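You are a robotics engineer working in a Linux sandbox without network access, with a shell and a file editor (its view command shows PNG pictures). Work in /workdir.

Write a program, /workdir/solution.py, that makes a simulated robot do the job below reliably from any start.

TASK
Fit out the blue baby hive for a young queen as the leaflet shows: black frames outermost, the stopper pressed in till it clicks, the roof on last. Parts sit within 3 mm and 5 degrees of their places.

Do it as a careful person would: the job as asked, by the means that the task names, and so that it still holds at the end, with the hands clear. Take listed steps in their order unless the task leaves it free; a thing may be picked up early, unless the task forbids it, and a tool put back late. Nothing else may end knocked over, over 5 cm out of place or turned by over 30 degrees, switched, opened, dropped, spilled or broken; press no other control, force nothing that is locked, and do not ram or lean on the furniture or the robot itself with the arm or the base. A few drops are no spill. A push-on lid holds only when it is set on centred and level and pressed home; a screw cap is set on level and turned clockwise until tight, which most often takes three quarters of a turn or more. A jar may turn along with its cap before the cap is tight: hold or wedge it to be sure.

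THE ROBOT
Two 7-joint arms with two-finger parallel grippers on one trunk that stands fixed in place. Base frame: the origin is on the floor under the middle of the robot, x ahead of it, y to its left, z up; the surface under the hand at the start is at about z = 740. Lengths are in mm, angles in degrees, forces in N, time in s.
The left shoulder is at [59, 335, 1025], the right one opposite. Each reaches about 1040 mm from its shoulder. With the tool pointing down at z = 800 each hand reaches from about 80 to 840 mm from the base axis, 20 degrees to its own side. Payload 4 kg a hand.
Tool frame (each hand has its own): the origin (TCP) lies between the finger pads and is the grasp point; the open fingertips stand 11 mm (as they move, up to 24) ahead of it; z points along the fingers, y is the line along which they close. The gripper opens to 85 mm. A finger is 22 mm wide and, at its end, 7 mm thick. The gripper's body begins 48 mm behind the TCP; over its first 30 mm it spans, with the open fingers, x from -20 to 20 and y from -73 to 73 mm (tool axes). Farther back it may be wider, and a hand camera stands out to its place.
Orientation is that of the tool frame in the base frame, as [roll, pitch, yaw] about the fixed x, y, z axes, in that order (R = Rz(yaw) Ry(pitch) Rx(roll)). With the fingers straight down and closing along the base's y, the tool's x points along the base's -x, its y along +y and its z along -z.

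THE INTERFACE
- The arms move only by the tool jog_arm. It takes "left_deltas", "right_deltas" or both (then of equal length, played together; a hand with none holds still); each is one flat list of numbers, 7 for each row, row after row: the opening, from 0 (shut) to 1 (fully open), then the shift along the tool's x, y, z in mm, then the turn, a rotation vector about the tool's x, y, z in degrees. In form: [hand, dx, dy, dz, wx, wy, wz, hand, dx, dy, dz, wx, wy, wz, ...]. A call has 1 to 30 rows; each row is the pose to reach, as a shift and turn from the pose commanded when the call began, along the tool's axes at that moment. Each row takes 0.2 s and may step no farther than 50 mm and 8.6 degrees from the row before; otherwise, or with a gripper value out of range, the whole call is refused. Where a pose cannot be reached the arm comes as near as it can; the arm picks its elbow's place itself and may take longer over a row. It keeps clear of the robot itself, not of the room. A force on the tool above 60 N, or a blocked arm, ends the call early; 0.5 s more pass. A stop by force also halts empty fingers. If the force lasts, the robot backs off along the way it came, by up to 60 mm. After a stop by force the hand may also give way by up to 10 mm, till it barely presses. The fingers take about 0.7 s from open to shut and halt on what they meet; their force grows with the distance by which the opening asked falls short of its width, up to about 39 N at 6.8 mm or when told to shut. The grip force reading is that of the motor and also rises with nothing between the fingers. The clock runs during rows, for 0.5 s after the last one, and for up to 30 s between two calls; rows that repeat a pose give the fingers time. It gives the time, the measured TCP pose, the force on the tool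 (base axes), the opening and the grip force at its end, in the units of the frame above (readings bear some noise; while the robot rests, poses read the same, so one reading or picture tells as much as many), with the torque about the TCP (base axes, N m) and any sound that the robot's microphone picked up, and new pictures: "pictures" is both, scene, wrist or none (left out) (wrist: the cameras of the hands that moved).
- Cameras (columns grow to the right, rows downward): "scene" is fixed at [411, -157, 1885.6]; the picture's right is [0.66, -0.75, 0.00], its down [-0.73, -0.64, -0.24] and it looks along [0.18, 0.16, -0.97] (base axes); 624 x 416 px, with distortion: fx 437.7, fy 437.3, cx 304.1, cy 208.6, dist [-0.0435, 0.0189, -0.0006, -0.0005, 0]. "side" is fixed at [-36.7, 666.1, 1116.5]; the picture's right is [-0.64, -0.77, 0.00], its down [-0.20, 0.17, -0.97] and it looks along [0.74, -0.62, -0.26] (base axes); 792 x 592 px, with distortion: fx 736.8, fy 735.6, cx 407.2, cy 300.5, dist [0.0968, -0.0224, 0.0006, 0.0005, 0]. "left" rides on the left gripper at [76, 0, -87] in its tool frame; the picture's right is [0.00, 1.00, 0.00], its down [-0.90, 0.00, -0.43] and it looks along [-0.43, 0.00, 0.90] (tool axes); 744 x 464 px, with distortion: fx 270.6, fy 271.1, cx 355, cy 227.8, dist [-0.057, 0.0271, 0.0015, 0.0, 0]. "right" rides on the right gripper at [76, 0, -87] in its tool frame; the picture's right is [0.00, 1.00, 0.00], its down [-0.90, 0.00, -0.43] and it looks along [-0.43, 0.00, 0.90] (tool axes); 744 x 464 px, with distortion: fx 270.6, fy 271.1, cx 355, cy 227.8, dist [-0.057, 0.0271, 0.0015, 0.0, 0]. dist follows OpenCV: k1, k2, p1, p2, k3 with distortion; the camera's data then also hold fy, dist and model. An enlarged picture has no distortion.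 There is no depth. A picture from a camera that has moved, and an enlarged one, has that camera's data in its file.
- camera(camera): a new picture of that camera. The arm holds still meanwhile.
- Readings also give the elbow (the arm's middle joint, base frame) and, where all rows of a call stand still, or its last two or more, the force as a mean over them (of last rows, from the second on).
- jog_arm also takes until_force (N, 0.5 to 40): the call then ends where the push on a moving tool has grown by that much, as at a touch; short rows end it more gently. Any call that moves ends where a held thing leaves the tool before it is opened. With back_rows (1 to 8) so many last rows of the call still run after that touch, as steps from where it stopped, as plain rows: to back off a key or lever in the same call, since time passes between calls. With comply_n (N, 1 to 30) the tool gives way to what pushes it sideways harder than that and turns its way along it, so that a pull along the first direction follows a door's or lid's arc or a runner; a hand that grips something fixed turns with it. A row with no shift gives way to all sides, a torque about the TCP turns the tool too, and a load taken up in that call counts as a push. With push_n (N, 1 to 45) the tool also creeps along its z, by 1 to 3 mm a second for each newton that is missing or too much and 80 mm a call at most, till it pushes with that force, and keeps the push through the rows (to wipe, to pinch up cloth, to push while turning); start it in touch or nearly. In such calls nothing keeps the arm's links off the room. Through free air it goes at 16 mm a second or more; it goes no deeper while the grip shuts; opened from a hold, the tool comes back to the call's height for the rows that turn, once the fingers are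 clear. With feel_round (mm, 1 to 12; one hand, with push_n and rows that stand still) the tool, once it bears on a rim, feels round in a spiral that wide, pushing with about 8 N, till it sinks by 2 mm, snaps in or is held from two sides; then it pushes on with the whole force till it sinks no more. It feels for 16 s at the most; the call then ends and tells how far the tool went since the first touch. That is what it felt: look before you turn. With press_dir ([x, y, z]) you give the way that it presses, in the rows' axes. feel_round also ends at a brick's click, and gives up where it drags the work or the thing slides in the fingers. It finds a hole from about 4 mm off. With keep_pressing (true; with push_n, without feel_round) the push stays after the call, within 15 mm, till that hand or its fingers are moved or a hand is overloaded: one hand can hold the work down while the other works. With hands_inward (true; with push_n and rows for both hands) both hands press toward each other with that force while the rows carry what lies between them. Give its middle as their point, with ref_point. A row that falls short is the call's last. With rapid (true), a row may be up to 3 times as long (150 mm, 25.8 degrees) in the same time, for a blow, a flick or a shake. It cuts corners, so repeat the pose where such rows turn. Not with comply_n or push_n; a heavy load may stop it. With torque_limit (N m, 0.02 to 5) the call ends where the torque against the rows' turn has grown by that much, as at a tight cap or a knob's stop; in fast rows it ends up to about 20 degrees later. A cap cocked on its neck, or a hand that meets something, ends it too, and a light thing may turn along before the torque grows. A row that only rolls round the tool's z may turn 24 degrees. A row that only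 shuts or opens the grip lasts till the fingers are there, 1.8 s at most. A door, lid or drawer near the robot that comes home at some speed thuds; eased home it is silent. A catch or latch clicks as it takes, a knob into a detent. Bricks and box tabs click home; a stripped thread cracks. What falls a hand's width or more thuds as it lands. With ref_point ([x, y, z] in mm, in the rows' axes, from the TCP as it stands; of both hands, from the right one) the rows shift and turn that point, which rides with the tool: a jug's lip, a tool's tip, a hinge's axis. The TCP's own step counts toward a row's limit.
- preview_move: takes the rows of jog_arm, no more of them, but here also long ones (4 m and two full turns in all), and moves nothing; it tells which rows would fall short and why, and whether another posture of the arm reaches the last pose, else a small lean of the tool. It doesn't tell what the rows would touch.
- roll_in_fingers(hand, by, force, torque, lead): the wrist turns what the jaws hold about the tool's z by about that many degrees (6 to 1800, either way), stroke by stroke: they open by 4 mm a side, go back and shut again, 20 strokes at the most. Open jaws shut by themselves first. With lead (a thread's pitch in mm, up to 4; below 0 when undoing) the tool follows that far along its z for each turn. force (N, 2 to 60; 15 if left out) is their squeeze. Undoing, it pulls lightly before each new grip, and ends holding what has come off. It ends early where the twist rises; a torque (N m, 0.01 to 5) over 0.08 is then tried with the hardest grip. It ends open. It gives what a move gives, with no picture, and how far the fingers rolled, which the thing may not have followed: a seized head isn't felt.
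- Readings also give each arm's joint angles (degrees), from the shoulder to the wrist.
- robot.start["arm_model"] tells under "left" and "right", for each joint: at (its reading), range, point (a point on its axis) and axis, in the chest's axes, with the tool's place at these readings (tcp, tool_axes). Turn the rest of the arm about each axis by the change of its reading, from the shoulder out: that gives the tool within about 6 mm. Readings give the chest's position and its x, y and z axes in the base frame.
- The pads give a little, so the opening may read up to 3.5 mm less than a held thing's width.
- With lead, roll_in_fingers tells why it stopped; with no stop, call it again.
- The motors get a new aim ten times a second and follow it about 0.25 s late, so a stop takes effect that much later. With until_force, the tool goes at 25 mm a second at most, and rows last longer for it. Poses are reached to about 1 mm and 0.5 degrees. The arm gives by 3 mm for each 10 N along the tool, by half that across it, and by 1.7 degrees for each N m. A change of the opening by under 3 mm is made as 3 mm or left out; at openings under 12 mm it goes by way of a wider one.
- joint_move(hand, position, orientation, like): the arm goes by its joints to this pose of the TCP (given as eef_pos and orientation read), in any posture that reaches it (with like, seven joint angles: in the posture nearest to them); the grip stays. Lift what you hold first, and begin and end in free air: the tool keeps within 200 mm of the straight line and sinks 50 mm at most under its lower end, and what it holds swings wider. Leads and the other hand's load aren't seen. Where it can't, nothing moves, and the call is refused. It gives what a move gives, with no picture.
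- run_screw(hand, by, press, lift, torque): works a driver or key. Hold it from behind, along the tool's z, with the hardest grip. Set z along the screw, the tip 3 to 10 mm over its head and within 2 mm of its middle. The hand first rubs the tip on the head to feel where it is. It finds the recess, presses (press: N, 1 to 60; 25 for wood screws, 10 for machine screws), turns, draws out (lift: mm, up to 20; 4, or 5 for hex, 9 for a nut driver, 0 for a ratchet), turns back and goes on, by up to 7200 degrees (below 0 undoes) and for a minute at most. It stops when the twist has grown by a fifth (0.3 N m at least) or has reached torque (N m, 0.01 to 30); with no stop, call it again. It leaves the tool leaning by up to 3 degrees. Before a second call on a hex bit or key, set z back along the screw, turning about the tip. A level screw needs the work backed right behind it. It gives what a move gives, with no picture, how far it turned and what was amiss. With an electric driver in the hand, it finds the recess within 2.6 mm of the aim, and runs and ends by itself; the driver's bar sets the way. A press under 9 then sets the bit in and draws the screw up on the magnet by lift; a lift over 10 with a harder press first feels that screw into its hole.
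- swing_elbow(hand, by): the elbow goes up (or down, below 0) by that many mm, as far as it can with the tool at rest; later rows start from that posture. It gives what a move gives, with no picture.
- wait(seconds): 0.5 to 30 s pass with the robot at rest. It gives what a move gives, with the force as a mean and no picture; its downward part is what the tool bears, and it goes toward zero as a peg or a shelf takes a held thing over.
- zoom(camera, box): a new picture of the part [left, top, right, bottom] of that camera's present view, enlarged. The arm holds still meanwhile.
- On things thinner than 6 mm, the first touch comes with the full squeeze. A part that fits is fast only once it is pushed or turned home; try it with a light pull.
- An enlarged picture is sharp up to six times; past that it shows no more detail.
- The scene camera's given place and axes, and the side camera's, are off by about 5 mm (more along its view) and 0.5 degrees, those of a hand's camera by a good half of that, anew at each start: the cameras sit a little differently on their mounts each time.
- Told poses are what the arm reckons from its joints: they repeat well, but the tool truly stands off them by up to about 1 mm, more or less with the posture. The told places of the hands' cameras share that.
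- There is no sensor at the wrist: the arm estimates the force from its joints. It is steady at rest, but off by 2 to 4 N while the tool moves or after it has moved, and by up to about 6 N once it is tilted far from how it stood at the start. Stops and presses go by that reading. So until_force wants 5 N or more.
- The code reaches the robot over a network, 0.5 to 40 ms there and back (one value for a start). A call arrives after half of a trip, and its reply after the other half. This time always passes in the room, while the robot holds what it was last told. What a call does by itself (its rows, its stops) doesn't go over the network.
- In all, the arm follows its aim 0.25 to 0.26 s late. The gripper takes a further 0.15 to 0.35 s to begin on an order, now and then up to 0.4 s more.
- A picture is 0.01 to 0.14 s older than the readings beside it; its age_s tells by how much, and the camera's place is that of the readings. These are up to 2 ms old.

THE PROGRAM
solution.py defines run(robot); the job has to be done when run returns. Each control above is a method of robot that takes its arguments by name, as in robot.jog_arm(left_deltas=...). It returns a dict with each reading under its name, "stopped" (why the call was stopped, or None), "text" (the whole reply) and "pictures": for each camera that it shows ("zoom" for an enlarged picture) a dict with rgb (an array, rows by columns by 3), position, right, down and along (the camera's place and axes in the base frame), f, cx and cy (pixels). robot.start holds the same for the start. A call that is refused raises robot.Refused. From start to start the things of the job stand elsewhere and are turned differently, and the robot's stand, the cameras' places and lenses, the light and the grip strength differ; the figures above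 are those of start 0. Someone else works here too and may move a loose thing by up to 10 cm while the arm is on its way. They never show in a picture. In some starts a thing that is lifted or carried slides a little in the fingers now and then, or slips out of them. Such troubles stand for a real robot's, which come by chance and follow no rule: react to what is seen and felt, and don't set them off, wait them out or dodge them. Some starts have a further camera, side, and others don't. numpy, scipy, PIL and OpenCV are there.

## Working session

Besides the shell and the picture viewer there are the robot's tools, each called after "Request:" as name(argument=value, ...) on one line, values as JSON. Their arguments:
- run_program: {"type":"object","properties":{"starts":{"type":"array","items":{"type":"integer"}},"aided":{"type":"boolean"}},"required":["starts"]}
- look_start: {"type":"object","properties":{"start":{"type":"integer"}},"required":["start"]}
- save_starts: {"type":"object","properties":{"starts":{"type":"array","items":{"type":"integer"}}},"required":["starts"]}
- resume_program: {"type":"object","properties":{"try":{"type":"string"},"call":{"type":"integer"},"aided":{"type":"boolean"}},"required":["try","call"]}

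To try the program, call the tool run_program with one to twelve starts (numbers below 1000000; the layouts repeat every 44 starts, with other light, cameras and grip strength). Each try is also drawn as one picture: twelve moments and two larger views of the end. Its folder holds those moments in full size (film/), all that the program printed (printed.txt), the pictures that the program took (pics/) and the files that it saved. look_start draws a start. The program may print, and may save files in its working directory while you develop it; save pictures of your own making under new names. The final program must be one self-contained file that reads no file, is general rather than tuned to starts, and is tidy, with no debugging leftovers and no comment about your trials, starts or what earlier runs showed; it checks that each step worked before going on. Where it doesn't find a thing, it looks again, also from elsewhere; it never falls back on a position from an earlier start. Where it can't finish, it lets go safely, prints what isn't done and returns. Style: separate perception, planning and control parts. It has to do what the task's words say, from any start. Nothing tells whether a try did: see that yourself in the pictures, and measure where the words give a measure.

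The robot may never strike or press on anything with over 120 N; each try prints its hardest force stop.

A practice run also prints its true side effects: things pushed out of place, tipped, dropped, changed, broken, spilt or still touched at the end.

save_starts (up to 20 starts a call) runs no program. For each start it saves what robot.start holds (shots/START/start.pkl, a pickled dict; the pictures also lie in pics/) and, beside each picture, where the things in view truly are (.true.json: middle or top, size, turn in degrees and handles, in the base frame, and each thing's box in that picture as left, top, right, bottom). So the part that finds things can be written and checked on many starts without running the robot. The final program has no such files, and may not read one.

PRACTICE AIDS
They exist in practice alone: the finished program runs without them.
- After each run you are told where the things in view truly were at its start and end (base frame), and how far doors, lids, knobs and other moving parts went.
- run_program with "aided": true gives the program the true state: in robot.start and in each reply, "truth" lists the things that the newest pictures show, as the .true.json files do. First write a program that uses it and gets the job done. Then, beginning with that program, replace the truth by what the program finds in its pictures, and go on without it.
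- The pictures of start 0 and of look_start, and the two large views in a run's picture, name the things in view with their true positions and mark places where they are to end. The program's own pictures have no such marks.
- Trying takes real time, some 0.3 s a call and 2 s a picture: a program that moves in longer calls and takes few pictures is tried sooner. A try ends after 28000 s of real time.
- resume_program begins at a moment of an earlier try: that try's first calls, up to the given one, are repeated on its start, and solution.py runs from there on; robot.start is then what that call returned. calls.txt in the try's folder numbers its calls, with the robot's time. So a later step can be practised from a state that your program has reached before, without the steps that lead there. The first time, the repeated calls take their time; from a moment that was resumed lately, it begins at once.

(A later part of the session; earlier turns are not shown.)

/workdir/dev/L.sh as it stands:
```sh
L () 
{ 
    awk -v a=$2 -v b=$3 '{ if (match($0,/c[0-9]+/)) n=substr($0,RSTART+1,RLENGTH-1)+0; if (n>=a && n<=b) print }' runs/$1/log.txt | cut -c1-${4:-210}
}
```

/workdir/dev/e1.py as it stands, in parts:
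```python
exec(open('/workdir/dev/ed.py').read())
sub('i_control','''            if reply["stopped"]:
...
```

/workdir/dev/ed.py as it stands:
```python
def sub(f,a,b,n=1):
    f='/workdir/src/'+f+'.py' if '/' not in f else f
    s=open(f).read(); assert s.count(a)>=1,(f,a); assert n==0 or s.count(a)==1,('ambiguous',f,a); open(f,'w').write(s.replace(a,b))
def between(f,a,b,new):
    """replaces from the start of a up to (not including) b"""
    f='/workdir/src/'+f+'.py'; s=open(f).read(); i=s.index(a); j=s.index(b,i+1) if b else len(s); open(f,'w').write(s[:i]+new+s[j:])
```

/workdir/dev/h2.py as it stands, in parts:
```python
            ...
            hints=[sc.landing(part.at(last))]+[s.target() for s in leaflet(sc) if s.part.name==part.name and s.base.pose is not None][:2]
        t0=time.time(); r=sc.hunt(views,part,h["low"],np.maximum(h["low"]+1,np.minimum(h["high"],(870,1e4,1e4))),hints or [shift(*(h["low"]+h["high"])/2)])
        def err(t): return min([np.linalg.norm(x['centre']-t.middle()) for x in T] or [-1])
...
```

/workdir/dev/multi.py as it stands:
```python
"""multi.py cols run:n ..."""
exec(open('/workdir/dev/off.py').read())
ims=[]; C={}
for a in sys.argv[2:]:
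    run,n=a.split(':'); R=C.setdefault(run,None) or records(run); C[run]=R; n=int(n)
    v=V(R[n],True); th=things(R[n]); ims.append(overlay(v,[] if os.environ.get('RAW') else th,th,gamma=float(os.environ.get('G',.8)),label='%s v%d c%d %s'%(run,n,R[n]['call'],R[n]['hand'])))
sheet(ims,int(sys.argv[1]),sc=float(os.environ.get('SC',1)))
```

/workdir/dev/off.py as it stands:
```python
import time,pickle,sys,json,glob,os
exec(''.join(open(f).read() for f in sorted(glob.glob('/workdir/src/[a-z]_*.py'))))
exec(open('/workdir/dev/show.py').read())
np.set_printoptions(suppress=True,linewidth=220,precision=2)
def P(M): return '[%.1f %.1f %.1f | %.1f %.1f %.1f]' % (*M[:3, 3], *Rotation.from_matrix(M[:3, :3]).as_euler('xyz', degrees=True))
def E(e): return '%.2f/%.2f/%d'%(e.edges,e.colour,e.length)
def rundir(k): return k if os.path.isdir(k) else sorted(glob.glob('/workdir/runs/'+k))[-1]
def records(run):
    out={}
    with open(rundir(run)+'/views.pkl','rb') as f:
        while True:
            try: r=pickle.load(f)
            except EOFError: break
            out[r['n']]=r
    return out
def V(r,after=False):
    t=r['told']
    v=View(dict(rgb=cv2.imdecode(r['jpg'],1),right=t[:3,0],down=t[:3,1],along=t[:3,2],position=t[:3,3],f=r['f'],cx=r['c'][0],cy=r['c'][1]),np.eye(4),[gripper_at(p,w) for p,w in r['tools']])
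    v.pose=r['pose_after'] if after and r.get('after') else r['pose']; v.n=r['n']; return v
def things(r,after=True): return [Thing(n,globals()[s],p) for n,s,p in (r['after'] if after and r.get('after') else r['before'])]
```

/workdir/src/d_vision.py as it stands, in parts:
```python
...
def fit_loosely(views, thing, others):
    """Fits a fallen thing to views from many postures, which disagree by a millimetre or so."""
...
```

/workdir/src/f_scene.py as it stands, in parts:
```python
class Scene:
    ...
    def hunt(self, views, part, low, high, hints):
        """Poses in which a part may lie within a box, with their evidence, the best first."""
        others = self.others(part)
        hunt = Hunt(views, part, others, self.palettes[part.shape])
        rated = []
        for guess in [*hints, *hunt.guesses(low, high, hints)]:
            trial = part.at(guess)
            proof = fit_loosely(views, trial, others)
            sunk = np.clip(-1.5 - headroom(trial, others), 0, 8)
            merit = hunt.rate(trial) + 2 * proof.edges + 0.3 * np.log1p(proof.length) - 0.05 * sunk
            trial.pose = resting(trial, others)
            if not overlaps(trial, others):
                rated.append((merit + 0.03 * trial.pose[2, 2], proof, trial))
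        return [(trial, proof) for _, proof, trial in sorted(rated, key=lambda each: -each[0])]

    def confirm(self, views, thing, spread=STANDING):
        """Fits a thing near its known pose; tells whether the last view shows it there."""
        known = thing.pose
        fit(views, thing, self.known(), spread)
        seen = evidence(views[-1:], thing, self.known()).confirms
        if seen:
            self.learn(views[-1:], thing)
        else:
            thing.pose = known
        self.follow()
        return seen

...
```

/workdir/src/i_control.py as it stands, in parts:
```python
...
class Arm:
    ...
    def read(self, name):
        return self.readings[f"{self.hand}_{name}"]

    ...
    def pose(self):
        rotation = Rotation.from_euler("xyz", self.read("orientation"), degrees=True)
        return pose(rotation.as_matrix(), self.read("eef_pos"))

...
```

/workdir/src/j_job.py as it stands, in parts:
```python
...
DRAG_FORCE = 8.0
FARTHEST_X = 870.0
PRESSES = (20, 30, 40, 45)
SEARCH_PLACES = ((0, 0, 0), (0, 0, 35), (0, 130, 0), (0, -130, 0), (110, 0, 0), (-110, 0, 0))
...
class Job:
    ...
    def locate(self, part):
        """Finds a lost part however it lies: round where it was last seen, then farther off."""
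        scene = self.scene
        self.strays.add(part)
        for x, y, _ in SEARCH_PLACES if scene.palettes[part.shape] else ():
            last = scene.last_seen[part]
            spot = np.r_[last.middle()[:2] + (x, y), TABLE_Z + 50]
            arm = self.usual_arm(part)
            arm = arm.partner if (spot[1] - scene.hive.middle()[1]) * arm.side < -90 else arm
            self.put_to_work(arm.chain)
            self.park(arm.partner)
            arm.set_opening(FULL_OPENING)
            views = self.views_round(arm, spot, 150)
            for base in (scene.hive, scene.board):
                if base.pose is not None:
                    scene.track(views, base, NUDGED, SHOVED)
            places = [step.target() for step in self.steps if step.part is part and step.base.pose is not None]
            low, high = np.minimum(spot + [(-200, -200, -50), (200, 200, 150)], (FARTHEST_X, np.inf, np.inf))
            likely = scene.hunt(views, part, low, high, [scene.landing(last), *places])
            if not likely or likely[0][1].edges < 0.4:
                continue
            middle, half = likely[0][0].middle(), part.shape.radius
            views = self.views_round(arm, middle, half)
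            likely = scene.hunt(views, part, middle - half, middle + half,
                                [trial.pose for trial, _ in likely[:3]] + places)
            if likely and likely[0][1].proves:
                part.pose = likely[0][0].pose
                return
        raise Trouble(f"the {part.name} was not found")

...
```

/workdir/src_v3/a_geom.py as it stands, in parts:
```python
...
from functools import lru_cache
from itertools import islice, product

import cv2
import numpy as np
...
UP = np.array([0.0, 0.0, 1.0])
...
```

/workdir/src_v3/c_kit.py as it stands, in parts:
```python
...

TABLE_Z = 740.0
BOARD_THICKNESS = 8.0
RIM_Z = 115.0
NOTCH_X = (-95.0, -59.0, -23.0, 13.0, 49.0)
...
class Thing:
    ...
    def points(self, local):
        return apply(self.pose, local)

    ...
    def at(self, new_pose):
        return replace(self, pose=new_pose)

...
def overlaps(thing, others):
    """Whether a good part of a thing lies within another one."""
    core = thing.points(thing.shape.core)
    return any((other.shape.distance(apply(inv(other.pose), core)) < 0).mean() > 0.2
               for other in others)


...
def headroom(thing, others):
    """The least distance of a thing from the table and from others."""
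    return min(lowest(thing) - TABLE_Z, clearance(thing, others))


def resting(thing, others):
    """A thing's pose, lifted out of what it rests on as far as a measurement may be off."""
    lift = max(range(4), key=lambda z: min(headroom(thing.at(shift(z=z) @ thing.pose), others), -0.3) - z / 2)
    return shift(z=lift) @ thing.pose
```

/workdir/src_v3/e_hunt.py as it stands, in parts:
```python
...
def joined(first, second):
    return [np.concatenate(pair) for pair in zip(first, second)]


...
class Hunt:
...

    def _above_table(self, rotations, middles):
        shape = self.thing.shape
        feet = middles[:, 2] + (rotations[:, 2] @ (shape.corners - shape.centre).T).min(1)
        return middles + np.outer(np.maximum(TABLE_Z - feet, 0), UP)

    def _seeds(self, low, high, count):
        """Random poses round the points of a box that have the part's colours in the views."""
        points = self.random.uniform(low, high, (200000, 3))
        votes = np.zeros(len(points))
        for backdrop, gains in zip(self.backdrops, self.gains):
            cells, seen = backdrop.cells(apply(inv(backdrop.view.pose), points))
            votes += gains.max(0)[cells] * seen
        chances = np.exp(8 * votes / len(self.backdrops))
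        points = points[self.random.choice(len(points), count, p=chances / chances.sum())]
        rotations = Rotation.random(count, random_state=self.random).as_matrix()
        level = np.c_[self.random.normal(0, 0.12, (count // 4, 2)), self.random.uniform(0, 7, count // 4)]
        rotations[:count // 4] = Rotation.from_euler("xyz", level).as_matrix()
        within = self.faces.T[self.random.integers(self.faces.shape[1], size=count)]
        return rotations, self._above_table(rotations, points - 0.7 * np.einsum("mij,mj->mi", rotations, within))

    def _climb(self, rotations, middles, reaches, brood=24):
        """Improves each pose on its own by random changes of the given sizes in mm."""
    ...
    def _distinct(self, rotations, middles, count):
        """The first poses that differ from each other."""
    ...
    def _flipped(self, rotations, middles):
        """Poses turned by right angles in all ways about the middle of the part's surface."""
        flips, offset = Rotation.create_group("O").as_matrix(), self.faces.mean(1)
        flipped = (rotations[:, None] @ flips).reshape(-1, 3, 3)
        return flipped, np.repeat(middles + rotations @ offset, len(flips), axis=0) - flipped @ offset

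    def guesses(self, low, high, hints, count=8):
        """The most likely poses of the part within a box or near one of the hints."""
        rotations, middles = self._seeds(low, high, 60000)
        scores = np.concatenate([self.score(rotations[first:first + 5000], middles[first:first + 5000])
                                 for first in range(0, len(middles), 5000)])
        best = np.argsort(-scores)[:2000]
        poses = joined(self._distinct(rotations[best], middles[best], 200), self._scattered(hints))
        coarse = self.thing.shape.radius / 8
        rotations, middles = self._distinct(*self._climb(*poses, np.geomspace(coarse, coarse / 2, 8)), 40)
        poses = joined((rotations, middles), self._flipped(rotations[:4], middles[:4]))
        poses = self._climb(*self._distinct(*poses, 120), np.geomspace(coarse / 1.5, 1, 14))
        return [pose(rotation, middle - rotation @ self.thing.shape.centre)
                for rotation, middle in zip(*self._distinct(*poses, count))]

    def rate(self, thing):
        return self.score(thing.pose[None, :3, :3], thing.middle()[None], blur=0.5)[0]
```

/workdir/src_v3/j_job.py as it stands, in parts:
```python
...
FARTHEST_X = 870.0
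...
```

```bash
cd /workdir; . dev/L.sh; L 025_start1 640 830 200 | grep 'hunt\|confirm'; L 025_start1 63 146 200 | grep 'hunt\|confirm'; python3 dev/multi.py 3 025_start1:163 025_start1:164 025_start1:168 025_start1:170 025_start1:200 025_start1:202
```

```text
c653 v166   hunt comb frame [693.8 17.3 861.5 | 89.3 -84.6 173.6] [699.06  59.43 861.58] 0.57/0.91/4299
c653 v166   hunt comb frame [670.8 -75.1 762.5 | -47.2 -77.0 -47.0] [674.4  -33.31 769.  ] 0.40/0.85/1815
c653 v166   hunt comb frame [833.4 -58.6 802.1 | 111.2 -47.2 5.0] [848.08 -97.13 791.64] 0.23/0.99/3027
c653 v166   hunt comb frame [720.0 -29.3 757.7 | -26.0 60.0 163.5] [683.01 -37.76 776.8 ] 0.34/0.90/1932
c665 v170   hunt comb frame [693.4 17.8 863.9 | 112.4 -84.5 149.9] [699.12  59.84 862.38] 0.54/0.87/4395
c665 v170   hunt comb frame [843.1 -61.7 801.6 | 109.3 -45.6 6.5] [ 857.59 -100.44  791.77] 0.32/0.98/2754
c665 v170   hunt comb frame [837.4 -58.4 806.7 | 110.1 -45.0 8.2] [853.33 -96.41 796.36] 0.31/0.95/2760
c665 v170   hunt comb frame [838.5 -36.5 802.6 | 110.9 -44.9 8.2] [854.74 -74.29 791.84] 0.30/0.93/3066
c679 v174 confirm_fallen comb frame True [693.4 17.9 863.0 | 105.9 -84.8 156.5]
c702 v178 confirm_fallen comb frame True [693.3 17.9 863.0 | 109.1 -84.8 153.2]
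c726 v182 confirm_fallen comb frame True [693.4 18.0 865.2 | 117.9 -84.3 144.3]
c749 v186 confirm_fallen comb frame True [693.5 17.9 865.7 | 122.6 -84.1 139.6]
c774 v190 confirm_fallen comb frame True [692.8 18.8 864.2 | 111.8 -84.1 150.3]
c798 v194 confirm_fallen comb frame False [692.8 18.8 864.2 | 111.8 -84.1 150.3]
c814 v198   hunt comb frame [704.8 103.1 861.4 | -93.7 -84.7 176.3] [699.31  60.94 861.1 ] 0.79/0.98/4242
c814 v198   hunt comb frame [693.6 17.3 861.3 | 87.4 -84.6 175.3] [698.97  59.48 861.52] 0.58/0.91/4224
c814 v198   hunt comb frame [693.5 17.5 861.4 | 85.3 -84.5 177.4] [698.95  59.69 861.72] 0.58/0.90/4227
c814 v198   hunt comb frame [656.5 65.2 862.3 | 56.0 -81.5 116.6] [698.49  59.96 865.81] 0.44/0.91/4326
c826 v202   hunt comb frame [704.8 102.9 861.3 | -93.5 -84.8 176.1] [699.35  60.79 861.09] 0.73/0.97/4368
c826 v202   hunt comb frame [704.8 102.9 861.3 | -93.6 -84.8 176.2] [699.36  60.76 861.06] 0.72/0.97/4326
c826 v202   hunt comb frame [693.4 18.0 865.4 | 122.6 -83.9 139.5] [699.38  60.02 862.95] 0.53/0.88/4338
c826 v202   hunt comb frame [693.5 17.8 863.7 | 111.2 -84.5 151.1] [699.24  59.87 862.22] 0.53/0.87/4224
c82 v22   hunt queen excluder [901.1 42.7 807.9 | -100.8 9.8 -4.1] [902.95  89.81 799.09] 0.44/0.99/2532
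c82 v22   hunt queen excluder [859.3 78.9 780.8 | -7.8 26.0 -4.7] [880.65  83.67 823.56] 0.39/0.99/2388
c82 v22   hunt queen excluder [898.0 132.2 800.4 | -75.9 -71.8 169.4] [900.34  84.4  804.1 ] 0.38/0.95/2526
c82 v22   hunt queen excluder [904.7 141.8 804.4 | 73.3 58.4 -25.7] [895.38  95.22 811.65] 0.40/0.95/2412
c94 v26   hunt queen excluder [940.0 89.5 825.5 | -179.4 28.3 8.8] [917.47  86.48 783.2 ] 0.47/1.00/3537
c94 v26   hunt queen excluder [896.9 25.2 795.6 | -89.7 -6.8 8.3] [889.92  72.67 795.83] 0.49/0.94/3048
c94 v26   hunt queen excluder [889.4 94.1 741.2 | 0.3 31.3 8.4] [914.07  97.49 782.25] 0.50/0.98/3528
c94 v26   hunt queen excluder [882.8 120.3 796.3 | 90.0 -6.7 8.4] [889.82  72.8  796.28] 0.51/1.00/3171
c108 v30   hunt queen excluder [858.1 84.0 780.2 | -3.6 62.5 2.8] [900.35  89.12 802.31] 0.47/1.00/2403
c108 v30   hunt queen excluder [917.0 39.9 796.2 | -94.4 48.3 -2.3] [916.18  87.86 793.76] 0.42/1.00/2277
c108 v30   hunt queen excluder [875.7 96.4 755.1 | -1.1 27.3 8.8] [897.3  100.73 797.74] 0.40/0.99/2409
c108 v30   hunt queen excluder [895.1 33.9 818.4 | -95.5 24.5 -0.2] [893.37  81.69 814.16] 0.42/0.98/2340
c120 v34   hunt queen excluder [889.2 94.0 741.1 | 0.3 31.6 8.3] [914.13  97.33 782.02] 0.49/0.99/3528
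c120 v34   hunt queen excluder [939.7 92.0 826.8 | 177.9 28.2 6.3] [917.36  87.71 784.55] 0.46/1.00/3537
c120 v34   hunt queen excluder [898.1 16.2 794.9 | -89.1 -7.0 8.3] [891.04  63.65 795.63] 0.48/0.97/3048
c120 v34   hunt queen excluder [885.2 66.2 839.4 | -179.0 -7.0 8.3] [890.86  67.87 791.73] 0.53/0.99/3330
c134 v38   hunt queen excluder [671.7 134.4 740.3 | 0.1 21.0 79.5] [674.96 151.34 785.09] 0.79/0.93/2724
c134 v38   hunt queen excluder [622.4 161.3 789.3 | 89.7 19.7 79.7] [669.62 152.74 789.49] 0.59/0.81/2757
c134 v38   hunt queen excluder [904.0 45.7 804.5 | -107.7 41.0 -29.6] [918.28  90.17 793.55] 0.47/0.99/1947
c134 v38   hunt queen excluder [893.4 42.3 808.6 | -98.3 16.0 -14.7] [903.61  88.72 801.91] 0.43/1.00/2229
c146 v42   hunt queen excluder [671.9 134.7 740.2 | 0.1 20.8 79.5] [675.03 151.47 785.04] 0.83/0.92/2910
c146 v42   hunt queen excluder [671.9 134.6 740.1 | 0.0 20.9 79.6] [675.05 151.41 784.99] 0.83/0.92/2910
c146 v42   hunt queen excluder [678.3 168.4 830.3 | -180.0 20.7 79.5] [675.15 151.7  785.43] 0.60/0.50/2952
c146 v42   hunt queen excluder [689.7 131.4 740.1 | 0.1 20.8 79.6] [692.81 148.19 784.97] 0.58/0.83/2985
```

View /workdir/m.png

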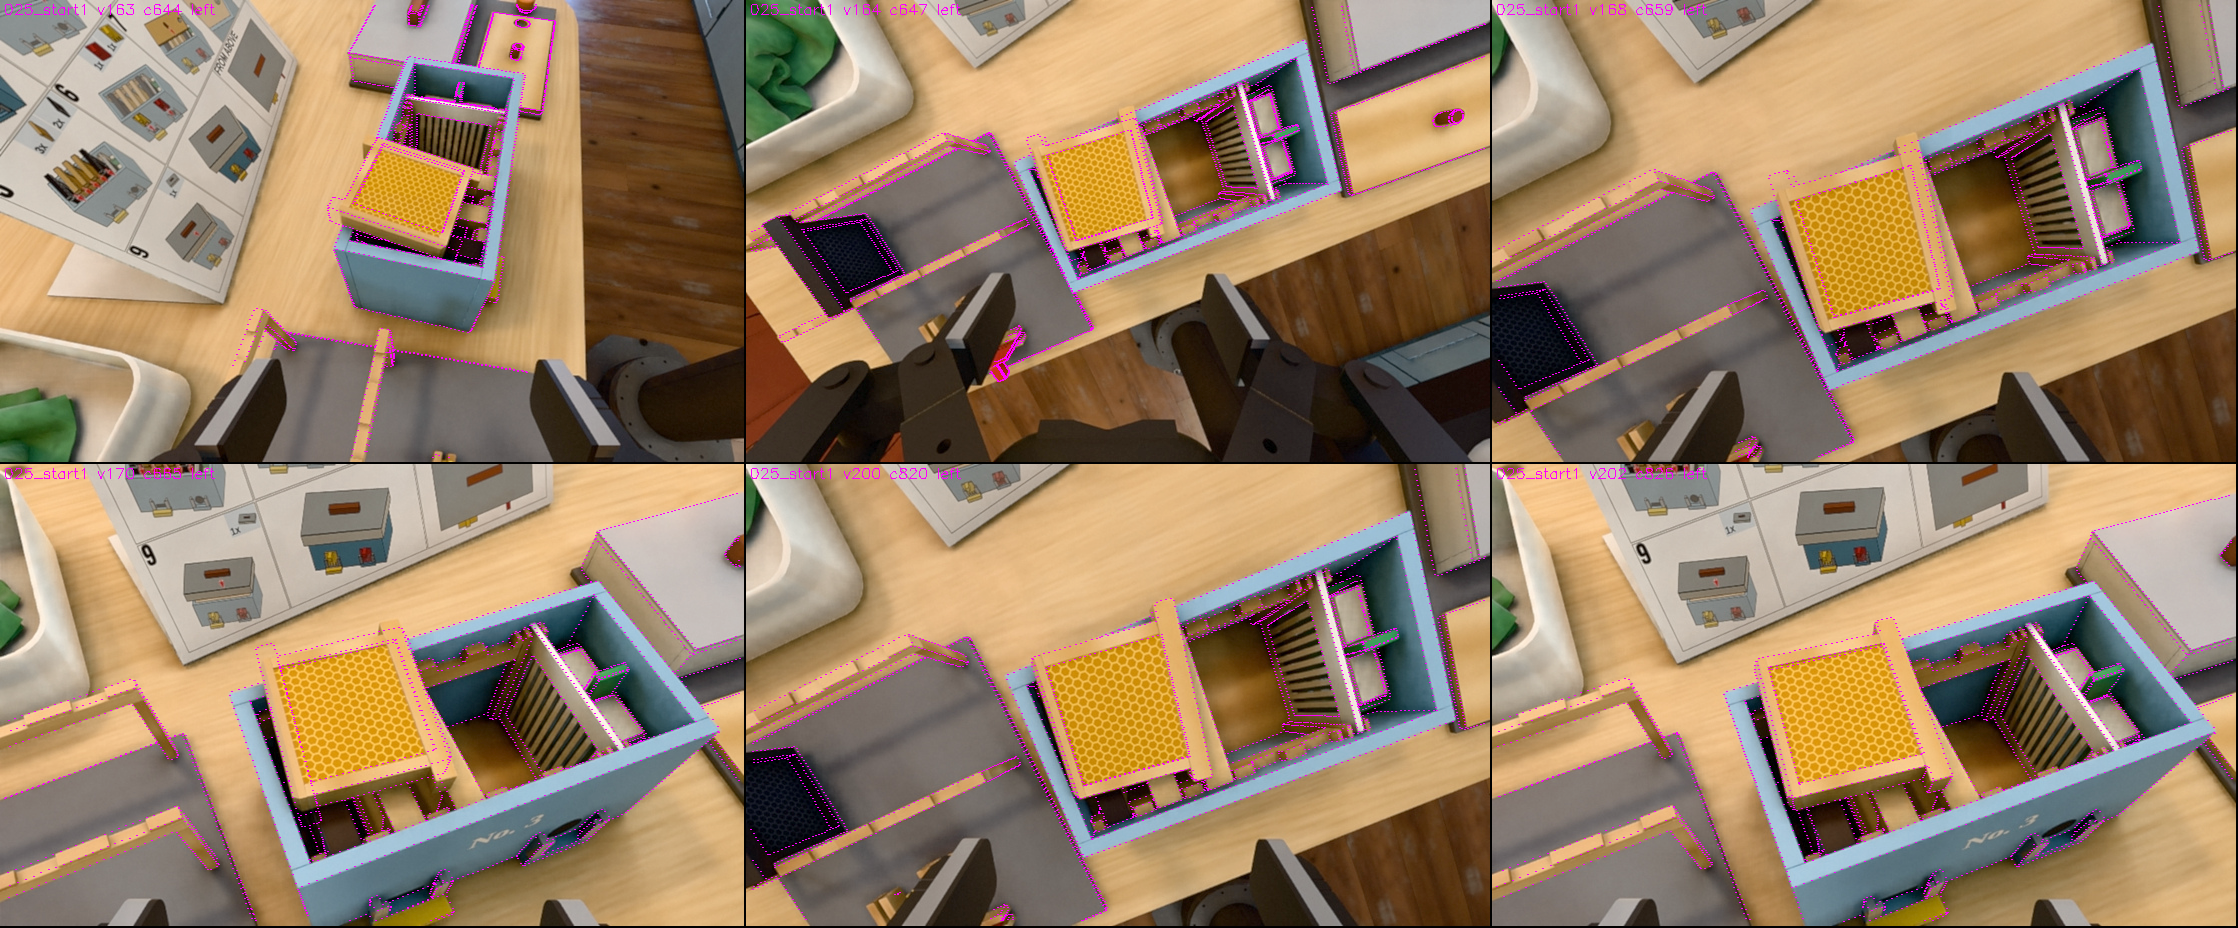

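```bash
cd /workdir; cat > dev/e2.py <<'E'
exec(open('/workdir/dev/ed.py').read())
sub('j_job','FARTHEST_X = 870.0\n','')
sub('c_kit','TABLE_Z = 740.0\n','TABLE_Z = 740.0\nFARTHEST_X = 880.0\n')
sub('j_job','''            low, high = np.minimum(spot + [(-200, -200, -50), (200, 200, 150)], (FARTHEST_X, np.inf, np.inf))
''','''            low, high = spot + [(-200, -200, -50), (200, 200, 150)]
''')
between('e_hunt','    def _above_table','    def _seeds','''    def _allowed(self, rotations, middles):
        """Middles moved into the work area and over the table."""
        shape = self.thing.shape
        feet = middles[:, 2] + (rotations[:, 2] @ (shape.corners - shape.centre).T).min(1)
        return np.minimum(middles + np.outer(np.maximum(TABLE_Z - feet, 0), UP), (FARTHEST_X, np.inf, np.inf))

''')
sub('e_hunt','self._above_table','self._allowed',0)
sub('e_hunt','''        points = self.random.uniform(low, high, (200000, 3))
        votes = np.zeros(len(points))
''','''        points = self.random.uniform(low, high, (200000, 3))
        votes = np.where(points[:, 0] < FARTHEST_X - 10, 0.0, -10.0)
''')
between('e_hunt','''        poses = joined((rotations, middles), self._flipped''','    def rate','''        return self._polished(*joined((rotations, middles), self._flipped(rotations[:4], middles[:4])), count)

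    def look_alikes(self, thing, count=4):
        """The most likely poses that differ from a thing's own by right angles."""
        return self._polished(*self._flipped(thing.pose[None, :3, :3], thing.middle()[None]), count, 3)

''')
sub('e_hunt','''    def guesses(self''','''    def _polished(self, rotations, middles, count, rounds=1):
        starts = [np.repeat(each, rounds, axis=0) for each in self._distinct(rotations, middles, 120)]
        poses = self._climb(*starts, np.geomspace(self.thing.shape.radius / 12, 1, 14))
        return [pose(rotation, middle - rotation @ self.thing.shape.centre)
                for rotation, middle in zip(*self._distinct(*poses, count))]

    def guesses(self''')
between('f_scene','        rated = []\n','    def confirm(','''
        def rated(guesses):
            for guess in guesses:
                trial = part.at(guess)
                proof = fit_loosely(views, trial, others)
                sunk = np.clip(-1.5 - headroom(trial, others), 0, 8)
                merit = hunt.rate(trial) + 2 * proof.edges + 0.3 * np.log1p(proof.length) - 0.05 * sunk
                trial.pose = resting(trial, others)
                if trial.middle()[0] < FARTHEST_X + 5 and not overlaps(trial, others):
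                    yield -merit - 0.03 * trial.pose[2, 2], trial, proof

        ranking = sorted(rated([*hints, *hunt.guesses(low, high, hints)]), key=itemgetter(0))
        if ranking:
            ranking += rated(hunt.look_alikes(ranking[0][1]))
        return [(trial, proof) for _, trial, proof in sorted(ranking, key=itemgetter(0))]

''')
sub('a_geom','from itertools import islice, product\n','from itertools import islice, product\nfrom operator import itemgetter\n')
E
python3 dev/e2.py; sed -i 's/np.maximum(h\["low"\]+1,np.minimum(h\["high"\],(870,1e4,1e4)))/h["high"]/' dev/h2.py; export OMP_NUM_THREADS=1 OPENBLAS_NUM_THREADS=1; (python3 dev/h2.py 025_start1 025_start3 025_start8 > h_a.txt 2>&1 &) ; timeout 570 python3 dev/h2.py 025_start4 025_start9 > h_b.txt 2>&1; cat h_a.txt h_b.txt
```

```text
start1 22 queen ex tilt 21 8s e0.5 l21 0.87/1.00/2610 | e0.6 l21 0.86/1.00/2610 | e2.5 l159 0.71/0.87/2868
start1 26 queen ex tilt 21 9s e216.1 l6 0.45/0.85/2928 | e214.6 l172 0.41/0.57/3174 | e215.4 l94 0.41/0.64/2763
start1 30 queen ex tilt 21 8s e0.8 l20 0.86/1.00/2619 | e1.8 l23 0.81/1.00/2676 | e1.5 l159 0.72/0.83/2859
start1 34 queen ex tilt 21 9s e214.7 l94 0.46/0.49/2763 | e216.8 l6 0.45/0.86/2994 | e217.9 l92 0.39/0.69/3159
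start1 38 queen ex tilt 21 8s e214.4 l34 0.44/0.98/1929 | e215.7 l141 0.41/0.84/2064 | e215.6 l82 0.38/0.88/2001
start1 42 queen ex tilt 21 11s e0.4 l21 0.83/0.96/2910 | e0.4 l21 0.83/0.96/2913 | e0.4 l21 0.83/0.99/2910
start1 78 fondant  tilt 90 7s e1.7 l90 0.81/0.98/1284 | e2.0 l91 0.81/0.96/1296 | e4.9 l90 0.72/0.97/1182
start1 82 fondant  tilt 90 10s e1.5 l90 0.82/0.97/924 | e1.4 l90 0.80/0.97/926 | e2.3 l88 0.80/0.96/880
start1 125 black fr tilt 0 9s e0.6 l1 0.75/0.96/2352 | e0.6 l1 0.76/0.96/2352 | e3.9 l177 0.49/0.98/3231
start1 129 black fr tilt 6 10s e0.9 l5 0.73/0.96/2286 | e0.9 l5 0.72/0.97/2295 | e0.7 l5 0.71/0.97/2301
start1 166 comb fra tilt 90 12s e200.5 l25 0.34/0.92/2223 | e56.6 l11 0.47/0.84/1674 | e124.2 l14 0.31/0.97/1404
start1 170 comb fra tilt 90 12s e0.8 l90 0.73/0.98/4326 | e1.5 l92 0.52/0.88/4365 | e2.2 l93 0.52/0.96/4224
start1 198 comb fra tilt 90 12s e1.0 l90 0.80/0.99/4242 | e1.0 l90 0.79/0.99/4305 | e0.8 l90 0.58/0.92/4227
start1 202 comb fra tilt 90 10s e0.8 l90 0.73/0.97/4326 | e0.9 l90 0.72/0.98/4326 | e0.8 l90 0.72/0.99/4326
start1 224 black fr tilt 180 8s e1.4 l180 0.74/0.98/3231 | e1.4 l180 0.74/0.97/3249 | e2.5 l90 0.62/0.99/2661
start1 228 black fr tilt 180 9s e1.5 l179 0.84/1.00/3216 | e1.5 l179 0.83/1.00/3210 | e1.6 l179 0.84/0.98/3213
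start1 252 entrance tilt 90 9s e2.3 l87 0.78/0.99/1831 | e2.3 l87 0.77/0.99/1831 | e2.5 l90 0.66/0.91/1837
start1 256 entrance tilt 90 9s e1.1 l90 0.65/0.94/1659 | e0.9 l89 0.67/0.94/1657 | e1.1 l90 0.66/0.94/1659
start1 277 vent sli tilt 3 9s e1.7 l5 0.83/0.99/1234 | e1.3 l3 0.83/0.99/1234 | e7.0 l4 0.67/0.90/1317
start1 281 vent sli tilt 3 11s e0.8 l3 0.86/0.99/1242 | e0.7 l3 0.86/0.99/1246 | e0.4 l4 0.86/0.99/1245
start1 302 inner co tilt 0 10s e1.3 l0 0.83/0.99/4737 | e1.3 l0 0.83/0.99/4740 | e1.3 l0 0.74/0.99/4737
start1 306 inner co tilt 0 12s e1.4 l0 0.81/0.99/4638 | e1.4 l0 0.81/0.99/4638 | e1.4 l0 0.81/0.99/4638
start3 34 feeder tilt 51 10s e1.1 l50 0.88/0.97/3362 | e1.4 l50 0.89/0.99/3347 | e25.7 l130 0.77/0.98/2337
start3 38 feeder tilt 51 13s e1.4 l50 0.86/0.98/3515 | e0.8 l50 0.86/0.99/3510 | e0.9 l51 0.80/0.99/3517
start3 62 fondant  tilt 90 9s e1.1 l90 0.83/0.87/1140 | e1.9 l87 0.84/0.87/1042 | e1.4 l91 0.82/0.86/1120
start3 66 fondant  tilt 90 9s e1.4 l89 0.82/0.84/1070 | e0.8 l90 0.80/0.83/1088 | e0.8 l90 0.80/0.84/1120
start3 92 fondant  tilt 90 8s e2.0 l89 0.80/0.88/1078 | e1.4 l91 0.84/0.89/1036 | e11.4 l91 0.54/0.69/1204
start3 96 fondant  tilt 90 9s e0.8 l89 0.80/0.87/1086 | e0.8 l91 0.78/0.87/1132 | e0.8 l91 0.79/0.86/1110
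start3 118 fondant  tilt 180 7s e2.3 l1 0.75/0.85/492 | e2.5 l1 0.76/0.85/462 | e185.0 l88 0.50/0.69/820
start3 122 fondant  tilt 180 8s e2.6 l2 0.74/0.81/476 | e1.7 l2 0.74/0.81/496 | e2.5 l4 0.70/0.88/488
start3 134 fondant  tilt 180 7s e2.6 l4 0.81/0.87/520 | e2.0 l2 0.73/0.88/462 | e160.4 l90 0.50/0.66/892
start3 138 fondant  tilt 180 8s e1.7 l2 0.74/0.80/488 | e1.7 l2 0.73/0.80/488 | e1.8 l3 0.72/0.80/484
start3 151 black fr tilt 96 9s e1.5 l96 0.84/0.92/3402 | e1.5 l96 0.84/0.96/3402 | e2.0 l84 0.63/0.91/3183
start3 155 black fr tilt 96 10s e1.1 l96 0.80/0.95/4002 | e1.1 l96 0.79/0.95/3945 | e1.1 l96 0.80/0.94/3990
start3 230 vent sli tilt 90 10s e2.3 l87 0.80/0.96/1747 | e2.1 l87 0.80/0.96/1749 | e1.8 l93 0.67/0.87/1714
start3 234 vent sli tilt 90 11s e1.9 l89 0.70/0.96/1594 | e1.8 l89 0.69/0.96/1594 | e1.6 l90 0.69/0.96/1593
start3 257 inner co tilt 0 9s e1.8 l0 0.97/0.98/4881 | e1.8 l0 0.97/0.98/4884 | e1.8 l0 0.88/0.99/4905
start3 261 inner co tilt 0 10s e2.1 l0 0.90/0.98/5025 | e2.2 l0 0.90/0.98/5025 | e2.1 l0 0.87/0.98/5025
start3 278 stopper tilt 0 5s e1.3 l4 0.89/0.99/992 | e1.4 l3 0.89/0.99/1008 | e1.1 l6 0.82/0.99/1044
start3 282 stopper tilt 0 7s e1.3 l0 0.93/1.00/992 | e1.3 l0 0.93/1.00/992 | e1.3 l0 0.93/0.99/992
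start3 302 roof tilt 0 10s e2.1 l0 0.85/0.99/8288 | e2.1 l0 0.85/1.00/8288 | e7.8 l167 0.38/0.86/10580
start3 306 roof tilt 0 11s e1.9 l0 0.85/0.99/8276 | e2.0 l1 0.85/0.99/8276 | e2.0 l0 0.85/0.99/8276
start8 22 queen ex tilt 47 10s e0.6 l47 0.88/1.00/3276 | e0.6 l47 0.88/1.00/3279 | e0.8 l133 0.77/0.91/3294
start8 26 queen ex tilt 47 11s e0.6 l47 0.88/0.99/3150 | e0.6 l47 0.88/0.99/3150 | e0.6 l47 0.87/0.99/3150
start8 48 feeder tilt 0 9s e1.6 l0 0.88/0.84/3507 | e1.5 l0 0.88/0.84/3512 | e0.8 l0 0.87/0.80/3505
start8 52 feeder tilt 0 11s e1.3 l0 0.89/0.80/3465 | e1.4 l0 0.88/0.80/3465 | e1.3 l0 0.88/0.80/3465
start8 97 black fr tilt 0 10s e1.7 l0 0.82/0.93/1878 | e1.7 l0 0.82/0.96/1893 | e1.6 l91 0.57/0.97/2250
start8 101 black fr tilt 0 10s e2.8 l0 0.78/0.96/1893 | e2.5 l0 0.77/0.97/1893 | e2.5 l0 0.77/0.97/1893
start8 118 comb fra tilt 15 9s e0.6 l16 0.80/0.97/2751 | e0.7 l14 0.79/0.96/2865 | e8.0 l168 0.50/0.95/3783
start8 122 comb fra tilt 15 11s e0.6 l15 0.81/0.98/2691 | e0.6 l15 0.82/0.95/2691 | e0.6 l15 0.82/0.95/2691
start8 195 entrance tilt 4 9s e1.2 l3 0.89/0.94/1336 | e0.8 l3 0.89/0.94/1338 | e1.1 l3 0.88/0.94/1336
start8 199 entrance tilt 4 10s e1.4 l3 0.82/0.99/1332 | e1.2 l3 0.83/0.99/1332 | e1.2 l3 0.83/0.99/1332
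start8 233 inner co tilt 0 12s e1.0 l0 0.89/0.98/4713 | e1.0 l0 0.89/0.98/4713 | e1.1 l0 0.80/0.99/4713
start8 237 inner co tilt 0 13s e1.1 l0 0.85/0.98/4632 | e1.1 l0 0.85/0.98/4632 | e1.1 l0 0.85/0.98/4632
start8 254 stopper tilt 0 7s e2.0 l5 0.78/0.97/714 | e1.5 l9 0.71/0.98/702 | e3.1 l16 0.75/0.96/752
start8 258 stopper tilt 0 8s e1.1 l3 0.83/0.99/728 | e1.1 l2 0.84/0.98/724 | e1.1 l2 0.85/0.99/724
start4 25 queen ex tilt 85 8s e0.8 l84 0.95/1.00/2826 | e0.9 l84 0.94/1.00/2829 | e0.5 l95 0.74/1.00/2784
start4 29 queen ex tilt 85 9s e0.6 l84 0.86/0.98/2847 | e0.7 l84 0.86/0.98/2871 | e0.7 l84 0.86/0.99/2913
start4 35 queen ex tilt 90 8s e0.5 l90 0.94/1.00/3303 | e0.4 l90 0.94/1.00/3303 | e0.4 l90 0.73/1.00/3300
start4 39 queen ex tilt 90 9s e0.3 l90 0.92/1.00/3300 | e0.2 l90 0.91/1.00/3300 | e0.3 l90 0.91/1.00/3300
start4 83 feeder tilt 0 9s e1.0 l0 0.76/0.89/3725 | e1.0 l1 0.76/0.87/3742 | e24.5 l43 0.29/0.78/3990
start4 87 feeder tilt 0 12s e0.5 l0 0.81/0.85/3600 | e0.5 l0 0.80/0.85/3612 | e0.5 l0 0.80/0.83/3600
start4 111 fondant  tilt 0 7s e1.1 l180 0.87/1.00/1460 | e1.3 l0 0.87/1.00/1462 | e1.1 l1 0.88/1.00/1456
start4 115 fondant  tilt 0 9s e1.2 l180 0.90/1.00/1488 | e1.2 l180 0.90/1.00/1484 | e1.2 l180 0.90/1.00/1486
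start4 136 fondant  tilt 90 9s e1.8 l89 0.88/0.99/1434 | e1.8 l91 0.90/1.00/1464 | e2.7 l89 0.83/0.99/1484
start4 140 fondant  tilt 90 9s e1.0 l90 0.87/0.98/1248 | e0.8 l90 0.84/0.98/1274 | e0.9 l90 0.82/0.98/1316
start4 148 fondant  tilt 90 9s e1.8 l91 0.93/1.00/1520 | e1.8 l90 0.93/1.00/1520 | e2.2 l89 0.82/1.00/1504
start4 152 fondant  tilt 90 9s e1.3 l90 0.91/1.00/1506 | e1.8 l89 0.90/1.00/1462 | e2.0 l91 0.91/1.00/1510
start4 176 black fr tilt 46 8s e1.2 l46 0.76/0.99/2292 | e1.0 l46 0.77/0.98/2238 | e1.6 l136 0.57/0.94/3084
start4 180 black fr tilt 46 9s e1.0 l46 0.78/0.99/2439 | e0.9 l46 0.77/0.99/2439 | e0.8 l46 0.76/1.00/2433
start4 207 comb fra tilt 0 8s e0.8 l1 0.74/0.97/1980 | e0.9 l1 0.73/0.95/1950 | e0.9 l1 0.73/0.97/1950
start4 211 comb fra tilt 0 12s e1.1 l0 0.75/0.96/1989 | e0.2 l0 0.75/0.96/1977 | e0.2 l0 0.75/0.96/1971
start4 232 comb fra tilt 90 9s e1.7 l90 0.74/0.97/3429 | e1.7 l90 0.75/1.00/3429 | e5.5 l90 0.51/0.99/3552
start4 236 comb fra tilt 90 13s e1.3 l90 0.74/0.99/4254 | e1.3 l90 0.73/0.99/4266 | e1.3 l90 0.73/1.00/4272
start4 242 comb fra tilt 90 9s e0.6 l89 0.73/1.00/4341 | e0.5 l90 0.73/1.00/4422 | e0.8 l89 0.73/1.00/4344
start4 246 comb fra tilt 90 10s e0.7 l90 0.73/0.99/4263 | e0.7 l90 0.74/0.99/4182 | e0.7 l90 0.73/0.99/4185
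start4 279 black fr tilt 90 11s e55.5 l169 0.38/0.93/3363 | e54.8 l169 0.37/0.93/3408 | e44.7 l85 0.34/0.96/3270
start4 283 black fr tilt 90 9s e58.5 l12 0.42/0.93/2697 | e55.9 l169 0.38/0.89/3336 | e58.1 l17 0.36/0.86/2670
start4 287 black fr tilt 90 10s e0.9 l89 0.69/0.99/3585 | e1.0 l89 0.69/0.99/3591 | e7.5 l90 0.47/0.88/4128
start4 311 entrance tilt 70 10s e2.2 l69 0.64/0.75/1474 | e2.6 l68 0.62/0.75/1378 | e25.5 l65 0.46/0.71/1801
start4 315 entrance tilt 70 16s e1.6 l68 0.80/0.97/1491 | e1.7 l68 0.79/0.97/1509 | e1.7 l68 0.79/0.97/1515
start4 363 stopper tilt 0 7s e1.8 l6 0.89/1.00/752 | e2.1 l12 0.88/0.99/724 | e2.5 l17 0.87/1.00/748
start4 367 stopper tilt 0 7s e1.9 l2 0.84/0.94/786 | e1.9 l2 0.86/0.95/780 | e1.9 l3 0.84/0.93/784
start9 25 queen ex tilt 114 8s e1.5 l114 0.92/1.00/2913 | e1.3 l114 0.91/1.00/2922 | e2.4 l66 0.77/0.98/2877
start9 29 queen ex tilt 114 9s e1.9 l114 0.80/1.00/2895 | e1.8 l114 0.79/1.00/2901 | e1.8 l114 0.79/1.00/2904
start9 61 feeder tilt 0 9s e1.2 l0 0.87/0.88/3522 | e1.2 l0 0.87/0.88/3520 | e1.2 l0 0.87/0.87/3520
start9 65 feeder tilt 0 10s e1.9 l0 0.89/0.83/3490 | e1.9 l0 0.88/0.83/3477 | e1.8 l0 0.88/0.83/3477
start9 95 fondant  tilt 0 8s e1.4 l0 0.87/0.99/1554 | e1.4 l180 0.86/0.99/1554 | e6.6 l171 0.57/0.98/1562
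start9 99 fondant  tilt 0 9s e1.9 l180 0.90/0.97/1556 | e1.8 l180 0.89/0.97/1556 | e1.8 l0 0.89/0.97/1556
start9 131 comb fra tilt 83 8s e1.1 l83 0.73/0.98/2607 | e1.0 l83 0.72/0.98/2607 | e3.6 l172 0.55/0.98/3075
start9 135 comb fra tilt 83 11s e1.6 l83 0.69/0.98/2547 | e1.6 l83 0.68/0.97/2598 | e1.6 l83 0.69/0.98/2496
start9 159 comb fra tilt 0 9s e7.6 l179 0.59/0.94/2841 | e2.4 l4 0.73/0.95/1950 | e1.8 l3 0.68/0.94/1839
start9 163 comb fra tilt 0 9s e1.1 l1 0.74/0.96/1704 | e1.1 l1 0.74/0.94/1701 | e6.7 l179 0.56/0.95/2661
start9 172 comb fra tilt 0 9s e1.3 l0 0.80/0.94/1719 | e1.4 l0 0.79/0.94/1719 | e1.3 l0 0.79/0.92/1719
start9 176 comb fra tilt 0 9s e1.4 l1 0.77/0.94/1647 | e1.4 l1 0.76/0.94/1719 | e1.4 l1 0.76/0.94/1647
start9 182 comb fra tilt 0 8s e1.3 l0 0.81/0.96/1725 | e1.5 l1 0.78/0.96/1722 | e1.5 l1 0.80/0.96/1728
start9 186 comb fra tilt 0 9s e1.3 l1 0.77/0.93/1764 | e1.4 l1 0.76/0.93/1728 | e1.3 l1 0.76/0.93/1653
start9 191 comb fra tilt 0 8s e1.4 l1 0.81/0.93/1713 | e1.4 l1 0.80/0.93/1713 | e1.6 l1 0.79/0.92/1716
start9 195 comb fra tilt 0 10s e1.5 l1 0.77/0.90/1644 | e1.5 l1 0.76/0.91/1644 | e1.5 l1 0.74/0.90/1644
start9 204 comb fra tilt 0 10s e1.3 l0 0.80/0.94/1716 | e1.4 l1 0.80/0.93/1716 | e1.2 l0 0.82/0.92/1716
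start9 208 comb fra tilt 0 10s e1.2 l0 0.76/0.93/1644 | e1.2 l0 0.76/0.93/1644 | e1.1 l0 0.76/0.91/1686
start9 213 comb fra tilt 0 9s e1.2 l0 0.80/0.94/1716 | e1.2 l0 0.80/0.96/1716 | e1.4 l1 0.80/0.94/1716
start9 217 comb fra tilt 0 10s e1.2 l0 0.76/0.96/1692 | e1.1 l0 0.75/0.96/1695 | e1.1 l0 0.74/0.96/1695
start9 222 comb fra tilt 0 9s e1.0 l0 0.79/0.93/1719 | e1.1 l0 0.79/0.93/1716 | e1.3 l1 0.79/0.92/1707
start9 226 comb fra tilt 0 10s e1.3 l1 0.77/0.93/1722 | e1.2 l1 0.76/0.93/1683 | e1.0 l0 0.75/0.93/1644
start9 238 comb fra tilt 90 10s e1.2 l90 0.82/0.95/2634 | e1.2 l90 0.82/0.97/2628 | e13.4 l96 0.56/0.91/2571
start9 242 comb fra tilt 90 10s e1.2 l90 0.77/0.96/2859 | e1.2 l90 0.77/0.96/2865 | e1.2 l90 0.78/0.96/2865
start9 248 comb fra tilt 90 10s e1.3 l90 0.77/0.95/3192 | e1.4 l90 0.77/0.97/3186 | e1.3 l90 0.77/0.97/3183
start9 252 comb fra tilt 90 10s e1.3 l90 0.77/0.95/2928 | e1.3 l90 0.77/0.95/2928 | e1.3 l90 0.78/0.93/2928
start9 285 vent sli tilt 42 9s e2.7 l38 0.85/0.98/1252 | e2.5 l38 0.80/0.98/1258 | e2.5 l39 0.79/0.98/1258
start9 289 vent sli tilt 42 11s e1.6 l40 0.83/0.98/1374 | e1.7 l40 0.82/0.98/1374 | e1.9 l40 0.82/0.98/1374
start9 315 inner co tilt 0 10s e1.3 l0 0.98/0.98/5016 | e1.3 l0 0.97/0.98/5016 | e1.5 l0 0.89/0.99/5016
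start9 319 inner co tilt 0 11s e1.4 l1 0.91/0.98/5025 | e1.5 l0 0.91/0.98/5028 | e1.4 l0 0.91/0.98/5025
start9 348 roof tilt 33 12s e1.7 l33 0.70/0.98/8492 | e1.6 l33 0.72/1.00/8444 | e18.9 l149 0.49/0.90/11380
start9 352 roof tilt 33 13s e1.9 l33 0.83/1.00/8308 | e1.8 l33 0.82/0.99/8312 | e1.7 l33 0.85/1.00/8320
```

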